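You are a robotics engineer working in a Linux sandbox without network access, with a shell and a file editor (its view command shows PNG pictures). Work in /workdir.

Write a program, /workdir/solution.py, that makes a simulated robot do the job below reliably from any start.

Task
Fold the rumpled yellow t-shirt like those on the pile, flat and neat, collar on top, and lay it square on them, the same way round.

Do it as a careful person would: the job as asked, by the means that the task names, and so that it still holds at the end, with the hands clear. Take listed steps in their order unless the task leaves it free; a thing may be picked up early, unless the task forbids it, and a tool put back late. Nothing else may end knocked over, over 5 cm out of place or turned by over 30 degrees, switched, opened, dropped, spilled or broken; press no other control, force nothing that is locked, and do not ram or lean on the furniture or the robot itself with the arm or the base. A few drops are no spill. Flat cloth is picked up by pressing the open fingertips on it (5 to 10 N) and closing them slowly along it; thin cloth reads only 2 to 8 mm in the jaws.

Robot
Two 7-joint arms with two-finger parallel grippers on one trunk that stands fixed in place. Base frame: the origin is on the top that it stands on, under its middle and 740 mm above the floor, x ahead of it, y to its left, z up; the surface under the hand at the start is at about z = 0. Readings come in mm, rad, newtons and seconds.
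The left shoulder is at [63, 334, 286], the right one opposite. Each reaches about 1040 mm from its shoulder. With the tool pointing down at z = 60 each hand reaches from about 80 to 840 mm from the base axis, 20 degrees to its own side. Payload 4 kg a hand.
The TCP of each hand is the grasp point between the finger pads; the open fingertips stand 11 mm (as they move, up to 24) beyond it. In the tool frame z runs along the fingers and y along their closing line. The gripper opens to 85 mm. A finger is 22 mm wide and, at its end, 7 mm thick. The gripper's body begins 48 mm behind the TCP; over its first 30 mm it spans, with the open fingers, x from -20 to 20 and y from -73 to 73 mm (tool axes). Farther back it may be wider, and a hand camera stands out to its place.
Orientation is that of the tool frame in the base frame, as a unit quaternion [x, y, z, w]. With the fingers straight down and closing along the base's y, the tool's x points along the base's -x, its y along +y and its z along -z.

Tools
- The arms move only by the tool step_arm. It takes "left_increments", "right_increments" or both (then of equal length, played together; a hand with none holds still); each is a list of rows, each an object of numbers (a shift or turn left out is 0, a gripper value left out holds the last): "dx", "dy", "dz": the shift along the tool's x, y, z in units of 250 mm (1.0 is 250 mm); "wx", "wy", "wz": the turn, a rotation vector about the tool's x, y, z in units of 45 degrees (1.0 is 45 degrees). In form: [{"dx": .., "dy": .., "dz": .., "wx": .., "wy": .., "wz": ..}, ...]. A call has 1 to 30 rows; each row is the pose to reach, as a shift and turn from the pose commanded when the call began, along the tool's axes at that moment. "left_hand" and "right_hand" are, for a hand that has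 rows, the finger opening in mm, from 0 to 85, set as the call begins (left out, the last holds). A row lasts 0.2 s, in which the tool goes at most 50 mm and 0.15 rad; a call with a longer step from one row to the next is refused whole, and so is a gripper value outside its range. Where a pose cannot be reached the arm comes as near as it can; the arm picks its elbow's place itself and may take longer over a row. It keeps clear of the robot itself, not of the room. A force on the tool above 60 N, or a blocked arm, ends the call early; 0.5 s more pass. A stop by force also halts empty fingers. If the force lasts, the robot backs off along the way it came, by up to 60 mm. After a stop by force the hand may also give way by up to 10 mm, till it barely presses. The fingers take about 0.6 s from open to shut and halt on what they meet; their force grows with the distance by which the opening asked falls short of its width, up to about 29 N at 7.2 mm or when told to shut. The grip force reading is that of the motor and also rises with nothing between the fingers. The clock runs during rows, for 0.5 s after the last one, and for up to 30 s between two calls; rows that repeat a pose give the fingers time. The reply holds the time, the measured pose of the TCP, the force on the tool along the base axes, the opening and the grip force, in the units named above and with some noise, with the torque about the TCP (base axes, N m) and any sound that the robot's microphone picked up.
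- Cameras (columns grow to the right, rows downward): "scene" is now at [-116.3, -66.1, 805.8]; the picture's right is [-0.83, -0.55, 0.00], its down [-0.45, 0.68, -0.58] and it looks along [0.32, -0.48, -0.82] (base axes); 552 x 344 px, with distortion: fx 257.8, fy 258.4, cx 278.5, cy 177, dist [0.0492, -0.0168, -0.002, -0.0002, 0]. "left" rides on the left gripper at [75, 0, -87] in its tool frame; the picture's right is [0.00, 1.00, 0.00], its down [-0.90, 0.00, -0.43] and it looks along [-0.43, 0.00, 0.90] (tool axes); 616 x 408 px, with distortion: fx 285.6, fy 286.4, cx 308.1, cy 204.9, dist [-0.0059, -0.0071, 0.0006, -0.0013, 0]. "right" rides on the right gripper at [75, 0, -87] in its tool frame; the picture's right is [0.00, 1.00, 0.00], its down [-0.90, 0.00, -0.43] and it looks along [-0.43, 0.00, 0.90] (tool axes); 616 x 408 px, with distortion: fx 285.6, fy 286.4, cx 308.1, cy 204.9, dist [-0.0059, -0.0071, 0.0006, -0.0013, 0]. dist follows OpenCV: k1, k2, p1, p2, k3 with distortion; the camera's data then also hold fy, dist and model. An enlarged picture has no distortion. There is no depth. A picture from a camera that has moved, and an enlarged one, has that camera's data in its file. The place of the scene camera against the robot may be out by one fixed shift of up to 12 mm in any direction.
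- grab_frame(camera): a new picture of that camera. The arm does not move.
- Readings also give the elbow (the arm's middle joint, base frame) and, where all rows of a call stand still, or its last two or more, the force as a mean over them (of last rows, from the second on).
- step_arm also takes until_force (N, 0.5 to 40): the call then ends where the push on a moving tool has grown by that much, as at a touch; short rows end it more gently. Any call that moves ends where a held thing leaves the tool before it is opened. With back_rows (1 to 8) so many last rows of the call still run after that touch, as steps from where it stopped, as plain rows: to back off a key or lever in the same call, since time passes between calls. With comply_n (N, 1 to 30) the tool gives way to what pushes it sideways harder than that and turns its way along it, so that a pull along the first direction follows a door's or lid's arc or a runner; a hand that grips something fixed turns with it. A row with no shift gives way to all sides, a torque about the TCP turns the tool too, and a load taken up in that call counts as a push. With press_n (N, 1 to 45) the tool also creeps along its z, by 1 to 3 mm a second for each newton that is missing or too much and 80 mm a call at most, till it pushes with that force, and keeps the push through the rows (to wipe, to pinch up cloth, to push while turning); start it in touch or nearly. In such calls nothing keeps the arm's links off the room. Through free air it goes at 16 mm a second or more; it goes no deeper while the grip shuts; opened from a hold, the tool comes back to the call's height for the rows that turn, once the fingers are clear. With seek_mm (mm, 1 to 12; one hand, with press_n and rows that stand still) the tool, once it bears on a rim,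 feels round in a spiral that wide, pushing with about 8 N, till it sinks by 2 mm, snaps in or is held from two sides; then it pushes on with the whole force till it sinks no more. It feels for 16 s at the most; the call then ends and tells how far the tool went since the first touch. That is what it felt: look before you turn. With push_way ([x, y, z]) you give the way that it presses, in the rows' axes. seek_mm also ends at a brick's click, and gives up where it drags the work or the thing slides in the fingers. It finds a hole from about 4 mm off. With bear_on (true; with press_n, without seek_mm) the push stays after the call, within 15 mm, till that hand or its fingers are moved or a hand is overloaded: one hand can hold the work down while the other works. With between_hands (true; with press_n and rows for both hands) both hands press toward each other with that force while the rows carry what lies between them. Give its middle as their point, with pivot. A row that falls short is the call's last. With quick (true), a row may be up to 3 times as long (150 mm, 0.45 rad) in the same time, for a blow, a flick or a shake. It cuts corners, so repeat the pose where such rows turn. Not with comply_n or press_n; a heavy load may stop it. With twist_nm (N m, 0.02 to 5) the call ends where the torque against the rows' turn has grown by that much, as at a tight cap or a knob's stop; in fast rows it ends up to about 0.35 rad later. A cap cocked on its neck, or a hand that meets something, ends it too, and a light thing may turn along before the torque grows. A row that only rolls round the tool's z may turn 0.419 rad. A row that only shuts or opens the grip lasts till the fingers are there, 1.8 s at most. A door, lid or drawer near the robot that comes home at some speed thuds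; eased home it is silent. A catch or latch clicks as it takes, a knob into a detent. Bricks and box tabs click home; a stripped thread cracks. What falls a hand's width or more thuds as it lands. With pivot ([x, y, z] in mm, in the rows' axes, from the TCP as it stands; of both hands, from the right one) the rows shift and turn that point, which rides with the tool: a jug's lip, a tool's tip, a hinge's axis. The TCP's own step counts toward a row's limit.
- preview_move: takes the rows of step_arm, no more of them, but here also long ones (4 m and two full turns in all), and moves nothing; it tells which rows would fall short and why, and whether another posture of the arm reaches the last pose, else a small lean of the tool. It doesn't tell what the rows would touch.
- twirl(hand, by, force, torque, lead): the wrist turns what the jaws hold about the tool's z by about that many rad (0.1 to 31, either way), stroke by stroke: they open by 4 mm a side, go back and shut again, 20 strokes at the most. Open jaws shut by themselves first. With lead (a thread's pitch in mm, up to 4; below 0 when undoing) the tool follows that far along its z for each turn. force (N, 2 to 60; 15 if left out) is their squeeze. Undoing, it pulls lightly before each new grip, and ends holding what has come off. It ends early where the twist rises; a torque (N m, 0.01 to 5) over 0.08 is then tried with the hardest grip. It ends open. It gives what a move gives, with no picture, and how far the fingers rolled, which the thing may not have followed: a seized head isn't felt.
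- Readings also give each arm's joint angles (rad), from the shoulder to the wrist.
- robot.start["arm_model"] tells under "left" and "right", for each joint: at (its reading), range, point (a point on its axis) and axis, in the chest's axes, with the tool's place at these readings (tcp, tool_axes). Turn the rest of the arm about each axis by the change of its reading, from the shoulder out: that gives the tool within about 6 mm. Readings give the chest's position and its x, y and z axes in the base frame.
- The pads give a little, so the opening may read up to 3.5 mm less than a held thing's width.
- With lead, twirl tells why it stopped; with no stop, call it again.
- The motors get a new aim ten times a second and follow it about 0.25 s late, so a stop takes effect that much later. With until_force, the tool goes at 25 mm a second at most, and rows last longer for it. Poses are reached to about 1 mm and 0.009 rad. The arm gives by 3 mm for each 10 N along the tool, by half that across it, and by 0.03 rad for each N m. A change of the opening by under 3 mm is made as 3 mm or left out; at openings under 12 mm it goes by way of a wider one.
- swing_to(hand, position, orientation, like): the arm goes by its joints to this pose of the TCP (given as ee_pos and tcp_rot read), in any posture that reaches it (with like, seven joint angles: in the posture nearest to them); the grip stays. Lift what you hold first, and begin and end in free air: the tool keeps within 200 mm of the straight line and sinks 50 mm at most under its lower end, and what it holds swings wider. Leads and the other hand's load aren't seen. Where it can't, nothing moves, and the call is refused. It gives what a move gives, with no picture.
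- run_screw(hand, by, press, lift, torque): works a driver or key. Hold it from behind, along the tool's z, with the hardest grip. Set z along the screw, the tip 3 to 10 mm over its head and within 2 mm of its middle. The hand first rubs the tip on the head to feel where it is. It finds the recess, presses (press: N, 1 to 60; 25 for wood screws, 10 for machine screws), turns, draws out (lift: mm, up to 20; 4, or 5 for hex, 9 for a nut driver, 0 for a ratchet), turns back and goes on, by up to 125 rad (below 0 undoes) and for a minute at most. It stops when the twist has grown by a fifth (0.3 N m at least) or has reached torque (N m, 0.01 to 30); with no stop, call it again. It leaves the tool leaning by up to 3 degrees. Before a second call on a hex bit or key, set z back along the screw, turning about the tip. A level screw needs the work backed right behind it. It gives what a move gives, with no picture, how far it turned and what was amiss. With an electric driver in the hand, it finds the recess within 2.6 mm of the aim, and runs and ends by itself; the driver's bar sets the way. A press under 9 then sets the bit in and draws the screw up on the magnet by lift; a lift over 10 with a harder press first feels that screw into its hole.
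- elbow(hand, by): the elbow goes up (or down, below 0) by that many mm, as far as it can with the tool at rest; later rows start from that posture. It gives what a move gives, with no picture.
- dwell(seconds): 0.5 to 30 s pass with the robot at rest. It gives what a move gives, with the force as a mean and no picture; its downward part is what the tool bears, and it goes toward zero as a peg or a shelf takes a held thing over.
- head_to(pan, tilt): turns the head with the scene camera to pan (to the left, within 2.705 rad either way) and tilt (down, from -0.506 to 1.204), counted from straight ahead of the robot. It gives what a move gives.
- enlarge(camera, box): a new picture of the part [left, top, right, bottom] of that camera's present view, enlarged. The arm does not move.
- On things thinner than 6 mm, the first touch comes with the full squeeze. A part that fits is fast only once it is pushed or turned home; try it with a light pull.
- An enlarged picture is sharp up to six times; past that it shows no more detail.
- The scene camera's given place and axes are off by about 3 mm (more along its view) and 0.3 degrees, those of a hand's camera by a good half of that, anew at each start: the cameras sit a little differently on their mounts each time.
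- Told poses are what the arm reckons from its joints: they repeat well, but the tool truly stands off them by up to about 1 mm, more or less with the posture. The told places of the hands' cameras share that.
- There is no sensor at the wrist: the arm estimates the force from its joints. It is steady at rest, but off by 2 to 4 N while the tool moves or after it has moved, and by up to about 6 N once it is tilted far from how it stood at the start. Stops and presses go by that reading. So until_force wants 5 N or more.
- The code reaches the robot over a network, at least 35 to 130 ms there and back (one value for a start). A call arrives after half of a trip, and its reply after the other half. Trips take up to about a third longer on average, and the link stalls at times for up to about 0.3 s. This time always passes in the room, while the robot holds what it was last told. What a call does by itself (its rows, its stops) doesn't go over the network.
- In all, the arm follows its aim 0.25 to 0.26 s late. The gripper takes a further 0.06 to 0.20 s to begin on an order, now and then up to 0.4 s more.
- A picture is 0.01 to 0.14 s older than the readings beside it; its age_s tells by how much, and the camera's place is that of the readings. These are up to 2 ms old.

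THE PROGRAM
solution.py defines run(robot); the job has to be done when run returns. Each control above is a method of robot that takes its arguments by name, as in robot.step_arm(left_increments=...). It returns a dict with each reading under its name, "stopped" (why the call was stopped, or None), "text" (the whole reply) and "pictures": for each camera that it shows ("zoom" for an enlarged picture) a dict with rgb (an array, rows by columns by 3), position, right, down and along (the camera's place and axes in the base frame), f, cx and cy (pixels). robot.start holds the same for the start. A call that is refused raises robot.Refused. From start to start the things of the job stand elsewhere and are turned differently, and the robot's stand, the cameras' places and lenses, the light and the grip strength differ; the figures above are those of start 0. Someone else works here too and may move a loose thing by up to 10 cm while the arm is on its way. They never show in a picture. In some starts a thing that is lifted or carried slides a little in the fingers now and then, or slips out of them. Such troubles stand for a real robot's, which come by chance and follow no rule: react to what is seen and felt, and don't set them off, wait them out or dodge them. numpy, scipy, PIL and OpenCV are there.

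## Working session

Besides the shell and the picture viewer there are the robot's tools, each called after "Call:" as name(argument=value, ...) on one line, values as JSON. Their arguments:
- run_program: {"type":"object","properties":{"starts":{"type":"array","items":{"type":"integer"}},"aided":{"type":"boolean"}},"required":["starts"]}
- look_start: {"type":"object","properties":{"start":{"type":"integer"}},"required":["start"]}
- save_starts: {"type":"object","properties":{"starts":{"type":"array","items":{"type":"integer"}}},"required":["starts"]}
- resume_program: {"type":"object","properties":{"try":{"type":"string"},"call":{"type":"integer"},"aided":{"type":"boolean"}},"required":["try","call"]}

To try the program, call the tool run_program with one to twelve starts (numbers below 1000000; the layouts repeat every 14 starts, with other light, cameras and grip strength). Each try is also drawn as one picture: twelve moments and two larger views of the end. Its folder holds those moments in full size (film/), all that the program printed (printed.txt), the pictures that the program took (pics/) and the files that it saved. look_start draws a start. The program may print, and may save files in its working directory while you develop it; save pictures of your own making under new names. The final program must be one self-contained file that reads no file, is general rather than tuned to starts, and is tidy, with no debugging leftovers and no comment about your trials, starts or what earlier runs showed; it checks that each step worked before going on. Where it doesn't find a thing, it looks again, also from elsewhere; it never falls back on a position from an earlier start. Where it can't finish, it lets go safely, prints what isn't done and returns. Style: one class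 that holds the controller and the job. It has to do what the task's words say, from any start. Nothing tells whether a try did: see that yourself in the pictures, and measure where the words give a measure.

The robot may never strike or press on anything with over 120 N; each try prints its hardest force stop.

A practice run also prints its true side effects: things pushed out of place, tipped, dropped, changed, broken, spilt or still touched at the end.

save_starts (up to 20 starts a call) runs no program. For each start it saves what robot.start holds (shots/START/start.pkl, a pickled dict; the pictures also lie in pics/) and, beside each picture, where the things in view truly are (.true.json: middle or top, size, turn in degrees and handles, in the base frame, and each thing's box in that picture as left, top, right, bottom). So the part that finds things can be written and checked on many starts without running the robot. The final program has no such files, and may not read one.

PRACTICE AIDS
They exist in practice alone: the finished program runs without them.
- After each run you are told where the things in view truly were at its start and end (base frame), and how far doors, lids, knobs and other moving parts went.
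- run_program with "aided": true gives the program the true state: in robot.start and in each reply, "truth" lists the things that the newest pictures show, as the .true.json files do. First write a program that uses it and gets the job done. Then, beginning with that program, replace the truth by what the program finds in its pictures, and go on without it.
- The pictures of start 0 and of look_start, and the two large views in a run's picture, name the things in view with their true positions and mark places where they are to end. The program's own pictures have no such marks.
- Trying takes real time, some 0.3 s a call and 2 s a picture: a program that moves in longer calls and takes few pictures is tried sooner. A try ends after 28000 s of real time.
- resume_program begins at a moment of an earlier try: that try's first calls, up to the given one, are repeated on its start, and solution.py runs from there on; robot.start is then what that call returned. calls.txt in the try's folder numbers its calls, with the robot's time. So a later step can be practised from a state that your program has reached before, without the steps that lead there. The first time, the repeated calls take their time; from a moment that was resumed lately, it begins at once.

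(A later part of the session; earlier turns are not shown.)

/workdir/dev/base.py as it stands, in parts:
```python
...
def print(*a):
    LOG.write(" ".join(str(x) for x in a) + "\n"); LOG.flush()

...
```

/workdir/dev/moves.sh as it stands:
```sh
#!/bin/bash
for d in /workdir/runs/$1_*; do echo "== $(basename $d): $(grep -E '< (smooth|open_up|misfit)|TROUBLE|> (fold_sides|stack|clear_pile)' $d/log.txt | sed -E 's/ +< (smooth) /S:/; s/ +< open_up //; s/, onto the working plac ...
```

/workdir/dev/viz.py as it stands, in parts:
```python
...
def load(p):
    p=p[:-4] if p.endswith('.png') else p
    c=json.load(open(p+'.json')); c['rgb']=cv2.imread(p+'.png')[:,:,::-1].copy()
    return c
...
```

```bash
cd /workdir; cat dev/wrap.py; cat dev/dry.py; cat dev/shots.py; cat dev/near.py; cat dev/stackv.py
```

```text
# ---------------------------------------------------------------- development only
import time as _time, traceback as _tb, pickle as _pk
np.set_printoptions(precision=2, suppress=True, linewidth=220)
_LOG = open("log.txt", "w")
_T0 = _time.time()
def log(*a):
    _LOG.write(" ".join(str(x) for x in a) + "\n"); _LOG.flush()


class Spy:
    def __init__(self, robot):
        self._r, self.start, self.Refused, self.n, self.t, self.pics = robot, robot.start, robot.Refused, 0, 0, 0
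    def __getattr__(self, name):
        def call(**k):
            self.n += 1
            try:
                r = getattr(self._r, name)(**k)
            except self.Refused as e:
                log("  REFUSED", name, str(e)[:400]); raise
            if "left_ee_pos" in r:
                self.t = r["time"]
                hs = [h for h in HANDS if h + "_increments" in k or k.get("hand") == h]
                opt = {a: b for a, b in k.items() if not a.endswith("_increments") and a not in ("position", "orientation", "like")}
                log(f"  #{self.n} [{r['time']:.1f}] {name[:4]}", len(k.get(hs[0] + "_increments", [])) if hs else "", opt,
                    *(f"|{h[0]} {np.round(r[h+'_ee_pos']).astype(int).tolist()} F={r[h+'_ft_force']} w={r[h+'_width']} g={r[h+'_gripper_force']} j={np.round(r[h+'_joint angles'],1).tolist()}" for h in hs),
                    ("STOPPED " + str(r["stopped"])) if r["stopped"] else "")
                note = [l for l in r["text"].split("\n") if not l.startswith(("left_", "right_", "time", "chest", "head", "left joints", "right joints", "stops so far"))]
                if note: log("    NOTE", str(note)[:500])
            elif r.get("pictures"):
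                log(f"  #{self.n} picture", k)
                t = r.get("truth")
                if t:
                    t = t["things"] if isinstance(t, dict) else t
                    for o in t:
                        if o["name"] == "yellow t-shirt" and o.get("own_corners"):
                            log("    TRUTH", np.array(o["own_corners"], int).tolist(), np.array(o["neck"], int).tolist(), o.get("lies_open"), o.get("top_z"))
                        elif o["name"].startswith("folded") and o.get("centre"):
                            log("    TRUTH pile", o["centre"], o["yaw"])
            return r
        return call


def _brief(x):
    if isinstance(x, SimpleNamespace):
        return "{" + " ".join(f"{k}={_brief(v)}" for k, v in vars(x).items() if k in ("cost", "point", "fill", "area", "middle", "squareness", "ink", "box", "sides", "top", "hem", "sleeves")) + "}"
    if isinstance(x, (tuple, list)):
        return "(" + ", ".join(_brief(v) for v in x[:9]) + ")"
    if isinstance(x, np.ndarray):
        return str(x) if x.size < 13 else f"arr(max {abs(x).max():.0f})"
    if isinstance(x, dict):
        return "dict"
    return f"{x:.2f}" if isinstance(x, (float, np.floating)) else str(x)


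def _traced(name):
    plain = getattr(ShirtFolder, name)
    static = isinstance(ShirtFolder.__dict__[name], staticmethod)
    def method(self, *a, **k):
        if name not in QUIET: log(f"[{self.robot.t:.0f}s {_time.time() - _T0:.0f}r] > {name}", _brief(a))
        try:
            out = plain(*a, **k) if static else plain(self, *a, **k)
        except Trouble as e:
            log("  TROUBLE in", name, e); raise
        if out is not None: log(f"   < {name}", _brief(out))
        if name == "find_shirt": self.shot(out)
        if name in ("survey", "choose_work_place", "locate_pile", "measure_pile"):
            log("   state", self.pile, self.work, self.work_middle)
        if name == "choose_work_place":
            _pk.dump({k: getattr(self, k) for k in ("pile", "work", "work_middle")}, open("state.pkl", "wb"))
            cv2.imwrite("room.png", np.clip(self.lanes + 128, 0, 255).astype(np.uint8))
        if name in ("pinch", "finish_lay"): log("   poses", {h: p[a[0].marks[3 if name == "pinch" else -4]] for h, p in a[0].poses.items()})
        return out
    return method


class Dev(ShirtFolder):
    shots = 0
    def shot(self, thing):
        self.shots += 1
        v = thing.view.astype(np.uint8).copy()
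        px = lambda p: tuple(int(round(a)) for a in (np.asarray(p)[:2] - ORIGIN) / CELL)
        for p in thing.outline[::3]: v[px(p)[::-1]] = (255, 255, 255)
        for t in ShirtFolder.tips(thing): cv2.line(v, px(t.point), px(t.point + 25 * unit(t.line)), (255, 0, 0), 1)
        for h in HANDS:
            cv2.circle(v, px(self.shoulder[h]), 23, (0, 255, 255), 1)
        cv2.circle(v, px((0, 0)), 25, (0, 255, 255), 1)
        cx, cy = px(thing.middle)
        v = cv2.getRectSubPix(v, (340, 340), (cx, cy)).transpose(1, 0, 2)[::-1, ::-1, ::-1].copy()
        cv2.putText(v, f"{self.shots} t={self.robot.t:.0f} #{self.robot.n} {np.round(thing.middle).astype(int)}", (3, 13), 0, 0.42, (255, 255, 255))
        cv2.imwrite(f"shot{self.shots:02d}.png", v)


QUIET = ("tips", "find_shoulders", "find_hem", "flaws", "fit", "plan_lift", "overlap")
for _name in ("survey locate_pile measure_pile choose_work_place find_shirt tips find_hem find_shoulders flaws overlap draw_out lay_face_down choose_pair pinch lift lay_down finish_lay "
              "let_go spread_out smooth open_up fold_sides fold_in_half check_packet push slide choose_route stack fold turn_over misfit clear_pile return_pile attempt").split():
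    if _name in ShirtFolder.__dict__:
        setattr(Dev, _name, _traced(_name))


def restore(f, run):
    vars(f).update(_pk.load(open(f"/workdir/runs/{run}/state.pkl", "rb")))
    f.lanes = cv2.imread(f"/workdir/runs/{run}/room.png", 0).astype(np.float32) - 128
    f.map_pile()


def peek(f, hand):
    """Head picture of a hand."""
    p = f.pose[hand][:3] - [0, 0, 100]
    f.robot.head_to(pan=float(bearing(p)), tilt=float(np.arctan2(806 - p[2], norm(p[:2]))))
    f.robot.enlarge(camera="scene", box=[166, 87, 386, 257])


def run(robot):
    try:
        job(Dev(Spy(robot)))
    except BaseException:
        log(_tb.format_exc()); print(_tb.format_exc().splitlines()[-1])
    log("END", _time.time() - _T0)


"""Runs solution.py's job on the kinematic fake with scripted sights. usage: dry.py start [attempts]"""
import sys,os; sys.path.insert(0,'/workdir/dev')
from smoke import *
os.makedirs(f'/tmp/dry{sys.argv[1]}',exist_ok=True); os.chdir(f'/tmp/dry{sys.argv[1]}')
import importlib.util
sp=importlib.util.spec_from_file_location('sol','/workdir/solution.py'); sol=importlib.util.module_from_spec(sp); sp.loader.exec_module(sol)
s=int(sys.argv[1])
g,heap,pic=setup(s)
k=Kin(g.robot.start); k.head_to=lambda **a:k.out(); k.enlarge=lambda **a:{}; k.grab_frame=lambda camera:{'pictures':{camera:pic}}
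f=sol.Dev(sol.Spy(k)) if hasattr(sol,'Dev') else sol.ShirtFolder(k)
rect=np.array([(-1,-1),(1,-1),(1,1),(-1,1)])*[92,111]
S=pickle.load(open('/tmp/samples.pkl','rb')); rnd=np.random.default_rng(s)
def survey():
    f.pile=g.pile; f.lanes=g.lanes; f.map_pile(); f.shirt_at=heap.middle
f.survey=survey
n=[0]; bad=[int(sys.argv[2]) if len(sys.argv)>2 else 0]
def find(height=5,view=0):
    n[0]+=1; i=n[0]
    if height==16: n[0]=0; return synth(f,to_table(f.work,rect+[0,319]))
    if height==8: f.k=getattr(f,'k',0)+1; return synth(f,to_table(f.work,f.pattern(94,1000 if f.k%2 else 94)))
    if i==1: return synth(f,heap.outline)
    if i<6:
        q=S[rnd.integers(len(S))]; return synth(f,q[2]-q[7]+f.work_middle,q[3],q[4])
    return synth(f,to_table(f.work,f.pattern()))
f.find_shirt=find
def view(near,top,without=None,back=130):
    f.look_at(near,400,back); fr=f.pile.frame+[*rnd.normal(0,4,2),0.02]
    off=0
    if f.laden and bad[0]: bad[0]-=1; off=40
    return pic,synth(f,to_table(fr,rect),4700,to_table(fr,f.pile.emblem+off))
f.view_pile=view; f.yellow_things=lambda *a:[]
if len(sys.argv)>2: f.do_job()
else: sol.job(f)
if hasattr(sol,'Dev'):
    sol._LOG.flush()
    print(''.join(l[:150].rstrip('\n')+'\n' for l in open('log.txt') if ' > ' in l and any(w in l for w in ('draw_out','lay_face','choose_pair','fold ','push','turn_over','clear','let_go')) or 'TROUBLE' in l))
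import sys,glob,cv2,numpy as np
rows=[]
sc=float(sys.argv[1]); cols=int(sys.argv[2])
for d in sys.argv[3:]:
    fs=sorted(glob.glob(f'/workdir/runs/{d}/shot*.png'))
    ims=[cv2.resize(cv2.imread(f),None,fx=sc,fy=sc,interpolation=cv2.INTER_AREA) for f in fs]
    if not ims: continue
    cv2.putText(ims[0],d,(3,ims[0].shape[0]-6),0,0.5,(0,255,255),1)
    while len(ims)%cols: ims.append(np.zeros_like(ims[0]))
    rows+=[np.hstack(ims[i:i+cols]) for i in range(0,len(ims),cols)]
cv2.imwrite('/workdir/v/s.png',np.vstack(rows))
import sys,re; sys.path.insert(0,'/workdir/dev')
from viz import *
# usage: near.py cols res run:shot ...
def shot(run,k,res=1.0,half=300,z=5):
    fs=[x for x in sorted(glob.glob(f'/workdir/runs/{run}/pics/*.png')) if '000_' not in x]
    L=open(f'/workdir/runs/{run}/log.txt').read().split('\n'); n=-1; hits=[]
    for l in L:
        if ' picture ' in l: n+=1
        if '< find_shirt' in l: hits.append((n,np.array(re.search(r'middle=\[([^\]]*)\]',l).group(1).split(),float)))
    n,m=hits[k-1]
    return ortho(load(fs[n]),m[0]-half,m[0]+half,m[1]-half,m[1]+half,z=z,res=res,grid=False)
if __name__=='__main__':
    a=[x.split(':') for x in sys.argv[4:]]
    sheet([shot(r,int(k),float(sys.argv[2]),int(sys.argv[3])) for r,k in a],int(sys.argv[1]),'/workdir/v/s.png',sys.argv[4:])
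"""Face-down packet, the shirt on the pile at the berth, and at home, with the pile's true outline."""
import sys,re; sys.path.insert(0,'/workdir/dev')
from viz import *
ims=[];nm=[]
for run in sys.argv[2:]:
    fs=[x for x in sorted(glob.glob(f'/workdir/runs/{run}/pics/*.png')) if '/000_' not in x]
    L=open(f'/workdir/runs/{run}/log.txt').read().split('\n'); n=-1; pile=None; want=[]
    for l in L:
        if ' picture ' in l: n+=1
        m=re.search(r'TRUTH pile \[([-\d.]+), ([-\d.]+), 3[01].0\] ([-\d.]+)',l)
        if m: pile=(float(m[1]),float(m[2]),np.radians(float(m[3]))+np.pi/2)
        m=re.search(r'state namespace\(frame=array\(\[([^\]]*)\]',l)
        if m and 'TRUTH' not in ''.join(L): pile=tuple(map(float,m[1].split(',')))
        if '< check_packet' in l: want.append((n,np.array(re.findall(r'\[([^\]]*)\]',l)[-1].split(),float),16,'down'))
        if '< misfit' in l or 'TROUBLE in misfit' in l: want.append((n,pile,54,l.strip()[2:16]))
    if not any(w[2]>20 for w in want): continue
    want.append((n-1,pile,54,'home')); want.append((n,pile,54,'aslant'))
    for n,fr,z,name in want:
        c=load(fs[n]); x,y,a=fr; r=0.8; H=200
        im=ortho(c,x-H,x+H,y-H,y+H,z=z,res=r,grid=False)
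        k=im.shape[0]/2; im=cv2.warpAffine(im,cv2.getRotationMatrix2D((k,k),-np.degrees(a),1),im.shape[:2]); k=int(k)
        cv2.rectangle(im,(k-118,k-143),(k+118,k+143),(0,255,255),1)
        ims.append(im[k-190:k+190,k-160:k+160].copy()); nm.append(run[4:]+' '+name)
sheet(ims,int(sys.argv[1]),'/workdir/v/s.png',nm)
```

```bash
cd /workdir; dev/moves.sh 034; grep -n -A28 '> push' runs/034_start28/log.txt | cut -c1-330 | head -90
```

```text
== 034_start28: tip pair hemW S:hemW S:shoulders S:hemW fold_sides stack !push !push !push !slide !stack !attempt !push !push !slide !return_pile  END 1890.
== 034_start29: tip pair hemW S:shoulders S:hemW S:shoulders S:hemW fold_sides stack !push !push !push !slide !stack !attempt !push !push  END 2003.
== 034_start30: tip pair pair S:shoulders S:hemW fold_sides stack misfit=20.12  END 1914.
== 034_start31: tip pair pair shoulders S:hemW fold_sides stack misfit=17.86  END 1770.
== 034_start32: tip pair hemW !pinch !lift !lay_face_down !smooth !pinch !lift !lay_face_down !smooth tip pair pair hemW S:hem S:shoulders S:hemW !spread_out !attempt  END 2204.
== 034_start33: tip pair pair pair !pinch !lift !lay_face_down !open_up tip pair hemW tip pair pair pair !spread_out !attempt  END 2154.
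== 034_start35: tip pair hemW fold_sides stack misfit=14.74  END 1406.
== 034_start36: tip pair hemW !pinch !lift !lay_face_down !smooth !pinch !lift !lay_face_down !smooth tip pair pair pair tip pair shoulders !spread_out !attempt  END 2397.
== 034_start38: tip pair !lift !open_up tip pair pair hemW S:hemW S:shoulders S:hemW fold_sides stack !push !push !push !slide !stack !attempt !push !push !slide !return_pile  END 2617.
== 034_start39: tip pair hem S:hemW fold_sides stack misfit=21.04  END 1565.
== 034_start40: tip pair hemW !pinch !lift !lay_face_down !smooth !pinch !lift !lay_face_down !smooth tip pair pair hemW S:shoulders S:hemW fold_sides stack misfit=16.08  END 2563.
== 034_start41: tip pair hemW S:hemW fold_sides stack misfit=12.70  END 1523.
327:[461s 1695r] > push ([ 423.29 -495.16    1.59])
328-  #184 [476.5] swin 0 {'hand': 'right'} |r [240, -368, 540] F=[2.2, -1.1, -1.3] w=85.2 g=0.0 j=[-0.4, -0.4, 0.0, 1.4, -0.1, 1.8, 0.4] 
329-  #185 [479.5] step 8 {'quick': True, 'right_hand': 85.0} |r [795, -483, 43] F=[-0.5, -0.4, -2.8] w=85.2 g=0.0 j=[-0.2, 1.3, -0.1, 0.5, 0.0, 1.2, 0.2] STOPPED stopped in row 8 (right hand): the arm was blocked; the commanded pose is now the measured one
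330-    NOTE ['stopped in row 8 (right hand): the arm was blocked; the commanded pose is now the measured one']
331-  #186 [480.4] step 1 {'quick': True, 'right_hand': 85.0} |r [816, -488, 120] F=[1.8, -0.3, -2.4] w=85.2 g=0.1 j=[-0.2, 1.2, -0.1, 0.5, 0.0, 1.3, 0.2] 
332-  #187 [481.3] step 2 {} |r [817, -488, 97] F=[0.6, -0.1, 0.0] w=85.2 g=0.0 j=[-0.2, 1.2, -0.1, 0.5, 0.0, 1.2, 0.2] 
333-  #188 [484.1] step 8 {'until_force': 9} |r [818, -488, 39] F=[0.7, -0.2, 0.3] w=85.2 g=0.0 j=[-0.2, 1.3, -0.1, 0.6, 0.0, 1.1, 0.2] 
334-  #189 [487.3] step 13 {} |r [533, -496, 34] F=[1.6, -1.4, -1.1] w=85.2 g=0.0 j=[-0.4, 0.8, -0.1, 1.7, 0.1, 0.7, 0.3] 
335-  #190 [488.6] step 4 {} |r [556, -494, 115] F=[0.8, -0.6, -1.2] w=85.2 g=0.0 j=[-0.4, 0.7, -0.1, 1.5, 0.1, 0.9, 0.3] 
336-  #191 [491.2] step 7 {'quick': True} |r [227, -388, 546] F=[2.5, -1.3, 0.1] w=85.2 g=0.0 j=[-0.5, -0.4, 0.1, 1.4, -0.2, 1.9, 0.5] 
337-[491s 1718r] > locate_pile (arr(max 1))
338-  #192 [493.5] swin 0 {'hand': 'right'} |r [233, -408, 540] F=[1.3, 0.8, -0.4] w=85.2 g=0.0 j=[-0.4, -0.4, 0.0, 1.5, 0.0, 1.8, -0.0] 
339-  #193 [494.8] step 2 {'quick': True, 'right_hand': 85.0} |r [305, -442, 400] F=[1.5, 0.4, 0.3] w=85.2 g=0.1 j=[-0.4, -0.4, 0.0, 2.0, 0.0, 1.2, -0.0] 
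340-  #194 [495.6] step 1 {} |r [305, -441, 400] F=[1.5, 0.8, -0.3] w=85.2 g=0.1 j=[-0.4, -0.4, 0.0, 2.0, 0.0, 1.2, -0.0] 
341-  #195 picture {'camera': 'right'}
342-    TRUTH [[391, -199, 2], [424, -185, 2], [390, -120, 6], [331, -90, 15]] [401, -174, 2] 0.26 40.0
343-    TRUTH pile [488.0, -493.0, 10.0] 3.0
344-  #196 [496.9] step 2 {'quick': True} |r [232, -409, 540] F=[2.1, -0.7, -1.4] w=85.2 g=0.1 j=[-0.4, -0.5, 0.0, 1.5, 0.0, 1.8, -0.0] 
345-  #197 [497.9] swin 0 {'hand': 'right'} |r [233, -409, 540] F=[2.0, -0.6, -1.3] w=85.2 g=0.1 j=[-0.4, -0.4, 0.0, 1.5, 0.0, 1.8, -0.0] 
346-  #198 [498.8] step 1 {'quick': True, 'right_hand': 85.0} |r [305, -441, 479] F=[1.1, -0.2, -0.5] w=85.2 g=0.1 j=[-0.4, -0.4, 0.0, 1.7, 0.0, 1.4, -0.0] 
347-  #199 [499.5] step 1 {} |r [305, -441, 480] F=[0.8, -0.5, -0.4] w=85.2 g=0.0 j=[-0.4, -0.4, 0.0, 1.7, 0.0, 1.4, -0.0] 
348-  #200 picture {'camera': 'right'}
349-    TRUTH [[391, -199, 2], [424, -185, 2], [390, -120, 6], [331, -90, 15]] [401, -174, 2] 0.26 40.0
350-  #201 [500.5] step 1 {'quick': True} |r [232, -408, 540] F=[2.7, -1.2, -0.7] w=85.2 g=0.1 j=[-0.4, -0.5, 0.0, 1.5, 0.0, 1.8, -0.0] 
351-   < locate_pile {area=64192.00 box=((575.59, -490.40), (354.81, 211.33), 3.73) middle=[ 574.07 -490.5 ] squareness=0.86 ink=10676.00}
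352-   state namespace(frame=array([ 575.59, -490.4 ,    1.64]), size=array([184.35, 222.34]), top=37.456948975542346, ink=5056.0, emblem=array([  0.47, -35.8 ])) [230.   200.    -1.25] [308.  -2.]
353:[500s 1729r] > push ([ 423.29 -495.16    1.59])
354-  #202 [502.7] swin 0 {'hand': 'right'} |r [239, -373, 540] F=[1.3, -1.7, -0.7] w=85.2 g=0.1 j=[-0.4, -0.4, 0.0, 1.4, -0.1, 1.8, 0.4] 
355-  #203 [505.2] step 8 {'quick': True, 'right_hand': 85.0} |r [709, -482, 104] F=[1.7, -0.3, 3.3] w=85.2 g=0.0 j=[-0.3, 1.0, -0.1, 1.0, 0.0, 1.1, 0.2] 
356-  #204 [506.2] step 2 {} |r [706, -481, 74] F=[0.7, -1.3, 0.8] w=85.2 g=0.0 j=[-0.3, 1.0, -0.1, 1.0, 0.0, 1.1, 0.2] 
357-  #205 [509.0] step 8 {'until_force': 9} |r [708, -481, 31] F=[-0.7, -0.4, 1.2] w=85.2 g=0.4 j=[-0.3, 1.1, -0.1, 0.9, 0.1, 1.1, 0.2] STOPPED stopped in row 8 (right hand): the force on the tool changed by as much as was asked; the commanded pose now lies on the row's line, as far along as the tool got
358-    NOTE ["stopped in row 8 (right hand): the force on the tool changed by as much as was asked; the commanded pose now lies on the row's line, as far along as the tool got"]
359-  TROUBLE in push something is in the way of the fingers
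360-[509s 1737r] > let_go ()
361-  #206 [510.4] step 2 {'left_hand': 40.0, 'right_hand': 40.0} |l [216, 437, 541] F=[0.2, 0.6, 1.1] w=40.5 g=0.1 j=[-0.6, -0.4, 0.0, 1.5, -0.0, 1.8, 0.0] |r [710, -482, 43] F=[-1.8, -1.0, 13.7] w=41.1 g=3.8 j=[-0.3, 1.1, -0.1, 0.9, 0.1, 1.2, 0.2] 
362-  #207 [511.3] step 20 {} |l [212, 434, 540] F=[0.5, 0.0, 0.0] w=40.8 g=0.1 j=[-0.6, -0.5, 0.0, 1.5, -0.0, 1.8, 0.0] |r [707, -478, 103] F=[1.0, -1.0, -1.9] w=39.9 g=0.2 j=[-0.1, 1.0, 0.1, 0.9, 0.2, 1.2, 0.1] STOPPED stopped in row 3 (right hand): the held thing left the tool; the commanded pose is now the measured one
363-    NOTE ['stopped in row 3 (right hand): the held thing left the tool; the commanded pose is now the measured one']
364-  #208 [512.3] swin 0 {'hand': 'left'} |l [217, 436, 540] F=[-0.2, 0.1, -0.2] w=40.8 g=0.2 j=[-0.6, -0.4, 0.0, 1.5, 0.0, 1.8, -0.0] 
365-  #209 [516.7] swin 0 {'hand': 'right'} |r [216, -437, 540] F=[2.1, -1.5, -0.8] w=39.9 g=0.0 j=[-0.6, -0.4, 0.0, 1.5, 0.0, 1.8, 0.0] 
366-[517s 1744r] > locate_pile (arr(max 1))
367-  #210 [518.3] swin 0 {'hand': 'right'} |r [241, -386, 540] F=[2.0, -0.3, -0.5] w=39.9 g=0.0 j=[-0.3, -0.4, 0.0, 1.5, 0.0, 1.8, 0.0] 
368-  #211 [520.0] step 3 {'quick': True, 'right_hand': 85.0} |r [451, -452, 400] F=[2.0, 0.8, -1.4] w=85.2 g=0.1 j=[-0.3, -0.3, 0.0, 2.0, -0.0, 0.6, 0.0] 
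369-  #212 [520.8] step 1 {} |r [451, -451, 400] F=[2.4, 0.7, -1.2] w=85.2 g=0.1 j=[-0.3, -0.3, 0.0, 2.0, -0.0, 0.6, 0.0] 
370-  #213 picture {'camera': 'right'}
371-    TRUTH [[391, -199, 2], [424, -185, 2], [390, -120, 6], [331, -90, 15]] [401, -174, 2] 0.26 40.0
372-    TRUTH pile [488.0, -493.0, 10.0] 3.0
373-  #214 [522.8] step 3 {'quick': True} |r [241, -386, 540] F=[3.0, -0.4, -1.5] w=85.2 g=0.1 j=[-0.3, -0.5, 0.0, 1.5, 0.0, 1.8, -0.0] 
374-   < locate_pile {area=67852.00 box=((578.87, -490.37), (355.00, 210.25), 3.15) middle=[ 578.41 -489.41] squareness=0.91 ink=10384.00}
375-   state namespace(frame=array([ 578.87, -490.37,    1.63]), size=array([184.35, 222.34]), top=37.456948975542346, ink=5056.0, emblem=array([  0.47, -35.8 ])) [230.   200.    -1.25] [308.  -2.]
376:[523s 1751r] > push ([ 423.29 -495.16    1.59])
377-  #215 [525.1] swin 0 {'hand': 'right'} |r [239, -373, 540] F=[1.4, -2.3, -0.4] w=85.2 g=0.1 j=[-0.4, -0.4, 0.0, 1.4, -0.1, 1.8, 0.4] 
378-  #216 [527.5] step 8 {'quick': True, 'right_hand': 85.0} |r [711, -484, 103] F=[0.6, -2.0, 1.4] w=85.2 g=0.1 j=[-0.3, 1.0, -0.1, 0.9, 0.0, 1.1, 0.2] 
379-  #217 [528.5] step 2 {} |r [710, -484, 74] F=[-0.3, -1.3, 0.4] w=85.2 g=0.0 j=[-0.3, 1.0, -0.1, 0.9, 0.0, 1.1, 0.2] 
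380-  #218 [531.3] step 8 {'until_force': 9} |r [710, -483, 31] F=[-0.4, -2.2, 1.1] w=85.2 g=0.1 j=[-0.3, 1.1, -0.1, 0.9, 0.1, 1.1, 0.2] STOPPED stopped in row 8 (right hand): the force on the tool changed by as much as was asked; the commanded pose now lies on the row's line, as far along as the tool got
381-    NOTE ["stopped in row 8 (right hand): the force on the tool changed by as much as was asked; the commanded pose now lies on the row's line, as far along as the tool got"]
382-  TROUBLE in push something is in the way of the fingers
383-[531s 1760r] > let_go ()
384-  #219 [532.8] step 2 {'left_hand': 40.0, 'right_hand': 40.0} |l [217, 437, 540] F=[-0.3, 0.5, -0.2] w=40.5 g=0.0 j=[-0.6, -0.4, 0.0, 1.5, 0.0, 1.8, -0.0] |r [714, -484, 42] F=[-1.9, -0.7, 12.7] w=41.7 g=4.5 j=[-0.3, 1.1, -0.1, 0.8, 0.1, 1.2, 0.2] 
385-  #220 [534.0] step 20 {} |l [212, 435, 540] F=[0.6, -0.8, -0.5] w=40.8 g=0.0 j=[-0.6, -0.5, 0.0, 1.5, -0.0, 1.8, 0.0] |r [711, -479, 95] F=[0.6, -1.3, -1.0] w=39.9 g=0.1 j=[-0.1, 1.0, 0.1, 0.9, 0.2, 1.2, 0.1] STOPPED stopped in row 2 (right hand): the held thing left the tool; the commanded pose is now the measured one
386-    NOTE ['stopped in row 2 (right hand): the held thing left the tool; the commanded pose is now the measured one']
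387-  #221 [534.9] swin 0 {'hand': 'left'} |l [217, 437, 540] F=[-0.8, 1.2, 0.6] w=40.5 g=0.0 j=[-0.6, -0.4, 0.0, 1.5, -0.0, 1.8, 0.0] 
388-  #222 [539.4] swin 0 {'hand': 'right'} |r [216, -437, 540] F=[3.2, -2.1, -2.0] w=39.9 g=0.1 j=[-0.6, -0.4, 0.0, 1.5, 0.0, 1.8, 0.0] 
389-[539s 1769r] > locate_pile (arr(max 1))
390-  #223 [540.9] swin 0 {'hand': 'right'} |r [241, -386, 540] F=[0.9, -1.0, -1.1] w=39.9 g=0.1 j=[-0.3, -0.4, -0.0, 1.5, 0.0, 1.8, 0.0] 
391-  #224 [542.7] step 3 {'quick': True, 'right_hand': 85.0} |r [454, -452, 400] F=[2.2, 1.6, -1.8] w=85.2 g=0.0 j=[-0.3, -0.2, 0.0, 2.0, -0.0, 0.6, 0.0] 
392-  #225 [543.4] step 1 {} |r [454, -452, 400] F=[2.0, 1.6, -1.8] w=85.2 g=0.1 j=[-0.3, -0.2, 0.0, 2.0, -0.0, 0.6, 0.0] 
393-  #226 picture {'camera': 'right'}
394-    TRUTH [[391, -199, 2], [424, -185, 2], [390, -120, 6], [331, -90, 15]] [401, -174, 2] 0.26 40.0
395-    TRUTH pile [488.0, -493.0, 10.0] 3.0
396-    TRUTH pile [676.0, -478.0, 10.0] -2.0
397-  #227 [545.3] step 3 {'quick': True} |r [241, -385, 540] F=[1.6, -0.4, -0.9] w=85.2 g=0.0 j=[-0.3, -0.5, 0.0, 1.5, 0.0, 1.8, -0.0] 
398-   < locate_pile {area=68004.00 box=((578.27, -491.99), (354.91, 208.69), 2.60) middle=[ 578.35 -488.19] squareness=0.92 ink=10572.00}
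399-   state namespace(frame=array([ 578.27, -491.99,    1.62]), size=array([184.35, 222.34]), top=37.456948975542346, ink=5056.0, emblem=array([  0.47, -35.8 ])) [230.   200.    -1.25] [308.  -2.]
400:[545s 1776r] > push ([ 423.29 -495.16    1.59])
401-  #228 [547.5] swin 0 {'hand': 'right'} |r [239, -374, 540] F=[1.9, 0.0, -1.4] w=85.2 g=0.0 j=[-0.4, -0.4, 0.0, 1.4, -0.1, 1.8, 0.4] 
402-  #229 [549.9] step 8 {'quick': True, 'right_hand': 85.0} |r [711, -486, 103] F=[0.0, -1.1, 1.2] w=85.2 g=0.0 j=[-0.3, 1.0, -0.1, 0.9, 0.0, 1.1, 0.2] 
403-  #230 [550.9] step 2 {} |r [710, -486, 73] F=[0.0, -2.3, -0.1] w=85.2 g=0.0 j=[-0.3, 1.0, -0.1, 0.9, 0.1, 1.1, 0.2] 
404-  #231 [553.7] step 8 {'until_force': 9} |r [710, -486, 31] F=[-0.2, -2.0, 0.5] w=85.2 g=0.1 j=[-0.3, 1.1, -0.1, 0.9, 0.1, 1.1, 0.2] STOPPED stopped in row 8 (right hand): the force on the tool changed by as much as was asked; the commanded pose now lies on the row's line, as far along as the tool got
405-    NOTE ["stopped in row 8 (right hand): the force on the tool changed by as much as was asked; the commanded pose now lies on the row's line, as far along as the tool got"]
406-  TROUBLE in push something is in the way of the fingers
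407-[554s 1782r] > let_go ()
408-  #232 [555.9] step 2 {'left_hand': 40.0, 'right_hand': 40.0} |l [217, 437, 540] F=[-0.6, 1.2, -0.1] w=40.8 g=0.0 j=[-0.6, -0.5, 0.0, 1.5, -0.0, 1.8, 0.0] |r [713, -487, 43] F=[-0.5, -2.0, -0.3] w=39.9 g=0.3 j=[-0.3, 1.1, -0.1, 0.8, 0.1, 1.2, 0.2] STOPPED stopped in row 2 (right hand): the held thing left the tool; the comma
409-    NOTE ['stopped in row 2 (right hand): the held thing left the tool; the commanded pose is now the measured one']
410-  #233 [560.3] step 19 {} |l [210, 434, 540] F=[-0.5, 0.9, 0.3] w=40.8 g=0.0 j=[-0.6, -0.5, 0.1, 1.5, -0.0, 1.8, 0.0] |r [236, -374, 536] F=[2.8, -0.7, 0.1] w=39.9 g=0.1 j=[-0.3, -0.4, 0.1, 1.5, -0.1, 1.8, 0.3] 
411-[560s 1787r] > locate_pile (arr(max 1))
412-  #234 [561.2] swin 0 {'hand': 'left'} |l [216, 437, 540] F=[-0.2, 0.5, 0.5] w=40.5 g=0.0 j=[-0.6, -0.5, 0.0, 1.5, -0.0, 1.8, 0.0] 
413-  #235 [562.9] swin 0 {'hand': 'right'} |r [242, -386, 540] F=[3.0, 0.0, -0.5] w=39.9 g=0.1 j=[-0.3, -0.4, 0.0, 1.5, 0.0, 1.8, 0.0] 
414-  #236 [564.7] step 3 {'quick': True, 'right_hand': 85.0} |r [454, -453, 399] F=[1.0, 0.5, -1.5] w=85.2 g=0.1 j=[-0.3, -0.2, 0.0, 2.0, 0.0, 0.6, -0.0] 
415-  #237 [565.4] step 1 {} |r [453, -453, 400] F=[1.2, 0.9, -1.4] w=85.2 g=0.1 j=[-0.3, -0.3, 0.0, 2.0, 0.0, 0.6, -0.0] 
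416-  #238 picture {'camera': 'right'}
```

```bash
cd /workdir; grep -n -B14 -A3 -m2 'TROUBLE in lift' runs/034_start36/log.txt | cut -c1-420; grep -n -B14 -A3 -m1 'TROUBLE in lift' runs/034_start40/log.txt | cut -c1-420
```

```text
144-[202s 761r] > smooth ({area=136488.00 box=((275.10, 8.24), (385.50, 431.93), 21.80) middle=[268.13  24.13] squareness=0.82 ink=5080.00}, [195.56 209.    -1.21], {sides=4.70 top=3.56 hem=4.23 sleeves=51.06}, (tip, pair, hem to work))
145-[202s 761r] > lay_face_down (((334.05, 244.34, 28, 1.95), (65.82, 137.35, 28, 1.95)), True, True, False)
146-[202s 762r] > lift ({cost=64.70}, 32, 0)
147-[202s 762r] > pinch ({cost=64.70}, 32)
148-  #81 [208.2] swin 0 {'hand': 'left'} |l [66, 146, 540] F=[2.1, 0.6, -0.2] w=40.5 g=0.2 j=[1.4, -0.4, -0.0, 1.4, -0.1, 1.8, -1.8] 
149-  #82 [216.7] swin 0 {'hand': 'right'} |r [142, -164, 540] F=[1.2, -0.2, 1.8] w=84.8 g=0.1 j=[0.7, -0.4, 0.0, 1.4, -0.2, 1.9, 2.7] 
150-  #83 [219.7] step 8 {'quick': True, 'left_hand': 32.0, 'right_hand': 32.0} |l [62, 136, 108] F=[0.1, -1.3, 0.4] w=32.5 g=0.1 j=[1.7, 0.2, -0.1, 2.5, 0.4, 0.6, -2.5] |r [338, 246, 108] F=[1.0, -0.6, 0.2] w=32.5 g=0.1 j=[1.0, 1.1, -0.2, 0.6, 0.1, 1.5, 2.4] 
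151-  #84 [221.5] step 7 {} |l [64, 137, 97] F=[0.0, -0.9, 0.0] w=32.5 g=0.1 j=[1.1, 0.3, -0.6, 2.5, 0.5, 0.5, -2.6] |r [338, 246, 85] F=[0.2, 0.6, 1.3] w=32.5 g=0.1 j=[1.0, 1.2, -0.3, 0.6, 0.1, 1.6, 2.4] 
152-    NOTE ['left hand out of reach, approached as far as the arm can: row 2 (row 2: joint 4 at its end (1 is at the shoulder); short by 13.0 mm and 0.14 rad)']
153-  #85 [222.4] step 6 {} |l [64, 136, 98] F=[-0.8, -0.2, -0.7] w=32.5 g=0.0 j=[1.0, 0.3, -0.8, 2.5, 0.6, 0.5, -2.7] |r [339, 246, 75] F=[-1.4, 0.7, 0.7] w=32.5 g=0.0 j=[1.0, 1.2, -0.3, 0.5, 0.1, 1.6, 2.4] 
154-    NOTE ['left hand out of reach, approached as far as the arm can: row 1 (row 1: joint 4 at its end (1 is at the shoulder); short by 11.0 mm and 0.122 rad)']
155-  #86 [223.3] step 6 {} |l [65, 135, 97] F=[0.0, 1.2, 0.7] w=32.5 g=0.0 j=[0.8, 0.4, -1.0, 2.5, 0.7, 0.6, -2.9] |r [340, 247, 68] F=[-1.2, 0.9, 0.5] w=32.5 g=0.0 j=[1.0, 1.2, -0.3, 0.5, 0.1, 1.6, 2.4] 
156-    NOTE ['left hand out of reach, approached as far as the arm can: row 1 (row 1: joint 4 at its end (1 is at the shoulder); short by 11.0 mm and 0.122 rad)']
157-  TROUBLE in pinch an arm was held up
158:  TROUBLE in lift an arm was held up
159-  TROUBLE in lay_face_down an arm was held up
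160-  TROUBLE in smooth an arm was held up
161-[223s 782r] > let_go ()
--
175-[252s 807r] > smooth ({area=135732.00 box=((280.00, 7.41), (380.62, 431.82), 22.20) middle=[274.8   23.08] squareness=0.83 ink=5028.00}, [201.2  209.18  -1.2 ], {sides=4.44 top=3.53 hem=5.24 sleeves=51.78}, (tip, pair, hem to work, mishap))
176-[252s 807r] > lay_face_down (((339.05, 242.60, 28, 1.95), (73.13, 136.35, 28, 1.95)), True, True, False)
177-[252s 807r] > lift ({cost=58.85}, 32, 0)
178-[252s 807r] > pinch ({cost=58.85}, 32)
179-  #95 [258.6] swin 0 {'hand': 'left'} |l [73, 147, 540] F=[1.4, -1.2, 0.4] w=85.2 g=0.1 j=[1.3, -0.4, -0.0, 1.4, -0.1, 1.8, -1.8] 
180-  #96 [267.2] swin 0 {'hand': 'right'} |r [143, -165, 540] F=[1.4, -1.7, 2.4] w=40.5 g=0.0 j=[0.7, -0.4, 0.0, 1.4, -0.2, 1.9, 2.7] 
181-  #97 [270.3] step 8 {'quick': True, 'left_hand': 32.0, 'right_hand': 32.0} |l [69, 135, 108] F=[3.1, -0.2, -1.0] w=31.5 g=0.1 j=[1.6, 0.2, -0.2, 2.5, 0.4, 0.6, -2.5] |r [343, 244, 108] F=[0.9, -2.4, 0.0] w=32.5 g=0.1 j=[1.0, 1.1, -0.2, 0.6, 0.1, 1.6, 2.4] 
182-  #98 [271.9] step 7 {} |l [72, 135, 98] F=[1.5, -0.7, -1.1] w=31.5 g=0.1 j=[1.1, 0.3, -0.6, 2.5, 0.5, 0.5, -2.6] |r [344, 244, 85] F=[-1.2, -0.5, 0.7] w=32.5 g=0.1 j=[1.0, 1.2, -0.2, 0.6, 0.1, 1.6, 2.4] 
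183-    NOTE ['left hand out of reach, approached as far as the arm can: row 2 (row 2: joint 4 at its end (1 is at the shoulder); short by 13.0 mm and 0.14 rad)']
184-  #99 [272.9] step 6 {} |l [72, 135, 97] F=[1.4, 0.2, -0.1] w=31.5 g=0.0 j=[1.0, 0.3, -0.8, 2.5, 0.6, 0.5, -2.6] |r [344, 245, 75] F=[-0.1, -1.1, 1.0] w=32.5 g=0.0 j=[1.0, 1.2, -0.2, 0.5, 0.1, 1.6, 2.4] 
185-    NOTE ['left hand out of reach, approached as far as the arm can: row 1 (row 1: joint 4 at its end (1 is at the shoulder); short by 11.0 mm and 0.122 rad)']
186-  #100 [273.9] step 6 {} |l [72, 134, 96] F=[0.6, -0.1, 0.3] w=31.5 g=0.0 j=[0.9, 0.4, -0.9, 2.5, 0.7, 0.5, -2.8] |r [344, 244, 67] F=[0.2, -2.1, 0.3] w=32.5 g=0.0 j=[1.0, 1.3, -0.2, 0.5, 0.1, 1.6, 2.4] 
187-    NOTE ['left hand out of reach, approached as far as the arm can: row 1 (row 1: joint 4 at its end (1 is at the shoulder); short by 11.0 mm and 0.122 rad)']
188-  TROUBLE in pinch an arm was held up
189:  TROUBLE in lift an arm was held up
190-  TROUBLE in lay_face_down an arm was held up
191-  TROUBLE in smooth an arm was held up
192-[274s 826r] > let_go ()
137-[205s 750r] > smooth ({area=136644.00 box=((262.18, 5.53), (388.85, 437.81), 21.04) middle=[251.74  24.86] squareness=0.80 ink=5284.00}, [192.5  208.45  -1.21], {sides=4.27 top=11.00 hem=2.92 sleeves=51.16}, (tip, pair, hem to work))
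138-[205s 750r] > lay_face_down (((333.14, 246.89, 28, 1.96), (66.99, 138.44, 28, 1.96)), True, True, False)
139-[205s 750r] > lift ({cost=69.44}, 32, 0)
140-[205s 750r] > pinch ({cost=69.44}, 32)
141-  #75 [211.5] swin 0 {'hand': 'left'} |l [67, 146, 540] F=[1.2, -1.7, 0.0] w=85.0 g=0.0 j=[1.4, -0.4, -0.0, 1.4, -0.1, 1.8, -1.8] 
142-  #76 [220.0] swin 0 {'hand': 'right'} |r [142, -164, 540] F=[1.0, 1.4, -0.3] w=40.2 g=0.1 j=[0.7, -0.4, 0.0, 1.4, -0.2, 1.9, 2.7] 
143-  #77 [223.1] step 8 {'quick': True, 'left_hand': 32.0, 'right_hand': 32.0} |l [63, 137, 108] F=[2.4, -2.0, -3.1] w=31.5 g=0.0 j=[1.7, 0.2, -0.2, 2.5, 0.4, 0.6, -2.6] |r [337, 249, 107] F=[0.1, 1.3, 0.0] w=32.5 g=0.2 j=[1.0, 1.1, -0.2, 0.6, 0.1, 1.6, 2.4] 
144-  #78 [224.1] step 7 {} |l [65, 138, 99] F=[2.4, -1.3, -1.6] w=31.5 g=0.0 j=[1.4, 0.2, -0.3, 2.5, 0.4, 0.5, -2.5] |r [337, 248, 96] F=[0.0, 1.9, 0.5] w=32.5 g=0.0 j=[1.0, 1.2, -0.3, 0.6, 0.1, 1.6, 2.4] 
145-    NOTE ['left hand out of reach, approached as far as the arm can: row 1 (row 1: joint 4 at its end (1 is at the shoulder); short by 3.0 mm and 0.035 rad)']
146-  #79 [224.9] step 6 {} |l [65, 138, 99] F=[1.6, -1.8, -2.3] w=31.5 g=0.0 j=[1.3, 0.2, -0.5, 2.5, 0.4, 0.5, -2.5] |r [338, 249, 86] F=[-0.2, 0.8, -0.9] w=32.5 g=0.1 j=[1.0, 1.2, -0.3, 0.5, 0.1, 1.6, 2.4] 
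147-    NOTE ['left hand out of reach, approached as far as the arm can: row 1 (row 1: joint 4 at its end (1 is at the shoulder); short by 12.0 mm and 0.122 rad)']
148-  #80 [226.0] step 6 {} |l [65, 136, 98] F=[0.3, -1.3, -2.2] w=31.5 g=0.1 j=[1.1, 0.3, -0.6, 2.5, 0.5, 0.5, -2.6] |r [338, 249, 75] F=[0.2, 2.7, -0.9] w=32.5 g=0.0 j=[1.0, 1.2, -0.3, 0.5, 0.1, 1.6, 2.4] 
149-    NOTE ['left hand out of reach, approached as far as the arm can: row 1 (row 1: joint 4 at its end (1 is at the shoulder); short by 12.0 mm and 0.122 rad)']
150-  TROUBLE in pinch an arm was held up
151:  TROUBLE in lift an arm was held up
152-  TROUBLE in lay_face_down an arm was held up
153-  TROUBLE in smooth an arm was held up
154-[226s 771r] > let_go ()
```

```bash
cd /workdir; export OMP_NUM_THREADS=1; rm -f v/s.png; python3 dev/stackv.py 4 034_start30 034_start31 034_start35 034_start39 034_start40 034_start41; python3 - <<'P'
import pickle
s=pickle.load(open('/workdir/shots/0/start.pkl','rb'))
print(s['arm_model']['left']['range'])
P
cat runs/034_start39/printed.txt | head -30; ls runs/034_start39
```

```text
[[-3.05433, 3.05433], [-2.19911, 2.19911], [-3.05433, 3.05433], [0.03491, 2.53073], [-3.05433, 3.05433], [-2.04204, 2.04204], [-3.05433, 3.05433]]
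The shirt lies folded on the pile.
calls.txt
film
film.png
log.txt
pics
printed.txt
room.png
shot01.png
shot02.png
shot03.png
shot04.png
shot05.png
shot06.png
shot07.png
shot08.png
solution.py
state.pkl
```

View /workdir/v/s.png

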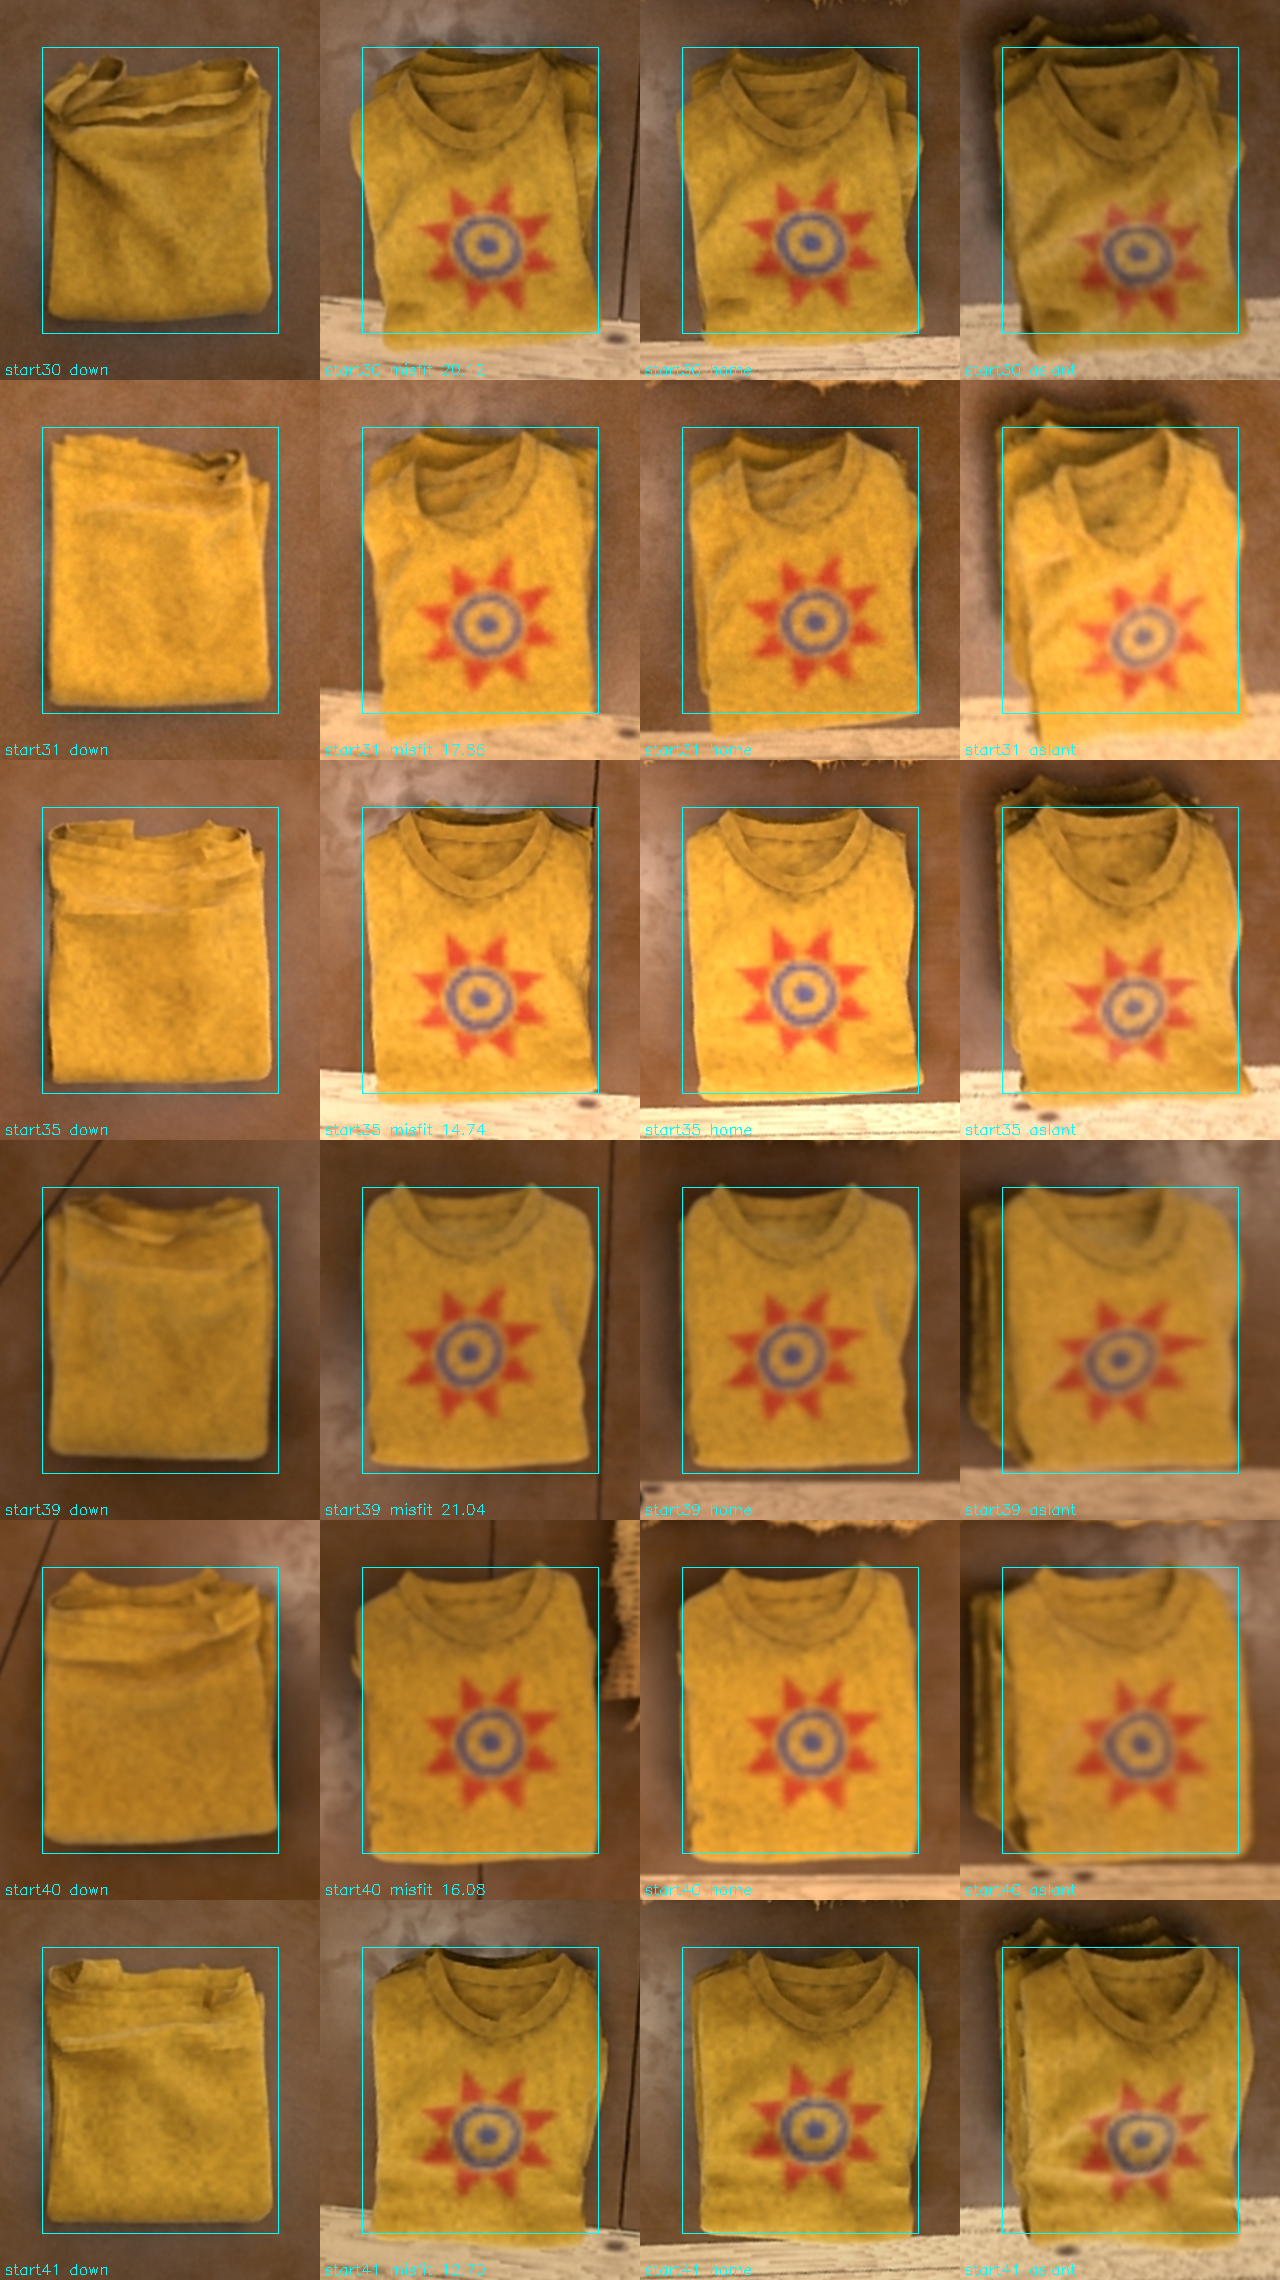

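```bash
cd /workdir; export OMP_NUM_THREADS=1; rm -f v/s.png; ls runs/034_start30/shot* runs/034_start31/shot* | tr '\n' ' '; python3 dev/near.py 4 1.3 270 034_start30:6 034_start30:7 034_start30:8 034_start30:9 034_start31:6 034_start31:7 034_start31:8 034_start31:9 034_start35:4 034_start35:5 034_start35:6 034_start35:7;  grep -h '< flaws' runs/034_start3[015]/log.txt
```

```text
runs/034_start30/shot01.png runs/034_start30/shot02.png runs/034_start30/shot03.png runs/034_start30/shot04.png runs/034_start30/shot05.png runs/034_start30/shot06.png runs/034_start30/shot07.png runs/034_start30/shot08.png runs/034_start30/shot09.png runs/034_start31/shot01.png runs/034_start31/shot02.png runs/034_start31/shot03.png runs/034_start31/shot04.png runs/034_start31/shot05.png runs/034_start31/shot06.png runs/034_start31/shot07.png runs/034_start31/shot08.png runs/034_start31/shot09.png    < flaws ([280.75 405.26  -1.29], {sides=20.75 top=10.31 hem=25.13 sleeves=28.23})
   < flaws ([256.03 286.36  -0.6 ], {sides=8.14 top=7.63 hem=8.60 sleeves=22.79})
   < flaws ([185.23  23.43   0.53], {sides=5.10 top=5.27 hem=3.41 sleeves=46.34})
   < flaws ([209.89 295.65  -0.56], {sides=14.93 top=20.05 hem=72.05 sleeves=34.43})
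   < flaws ([186.39  -1.15   0.53], {sides=4.65 top=9.67 hem=3.89 sleeves=57.80})
   < flaws ([177.66 -18.35   0.68], {sides=7.77 top=8.89 hem=11.40 sleeves=48.24})
```

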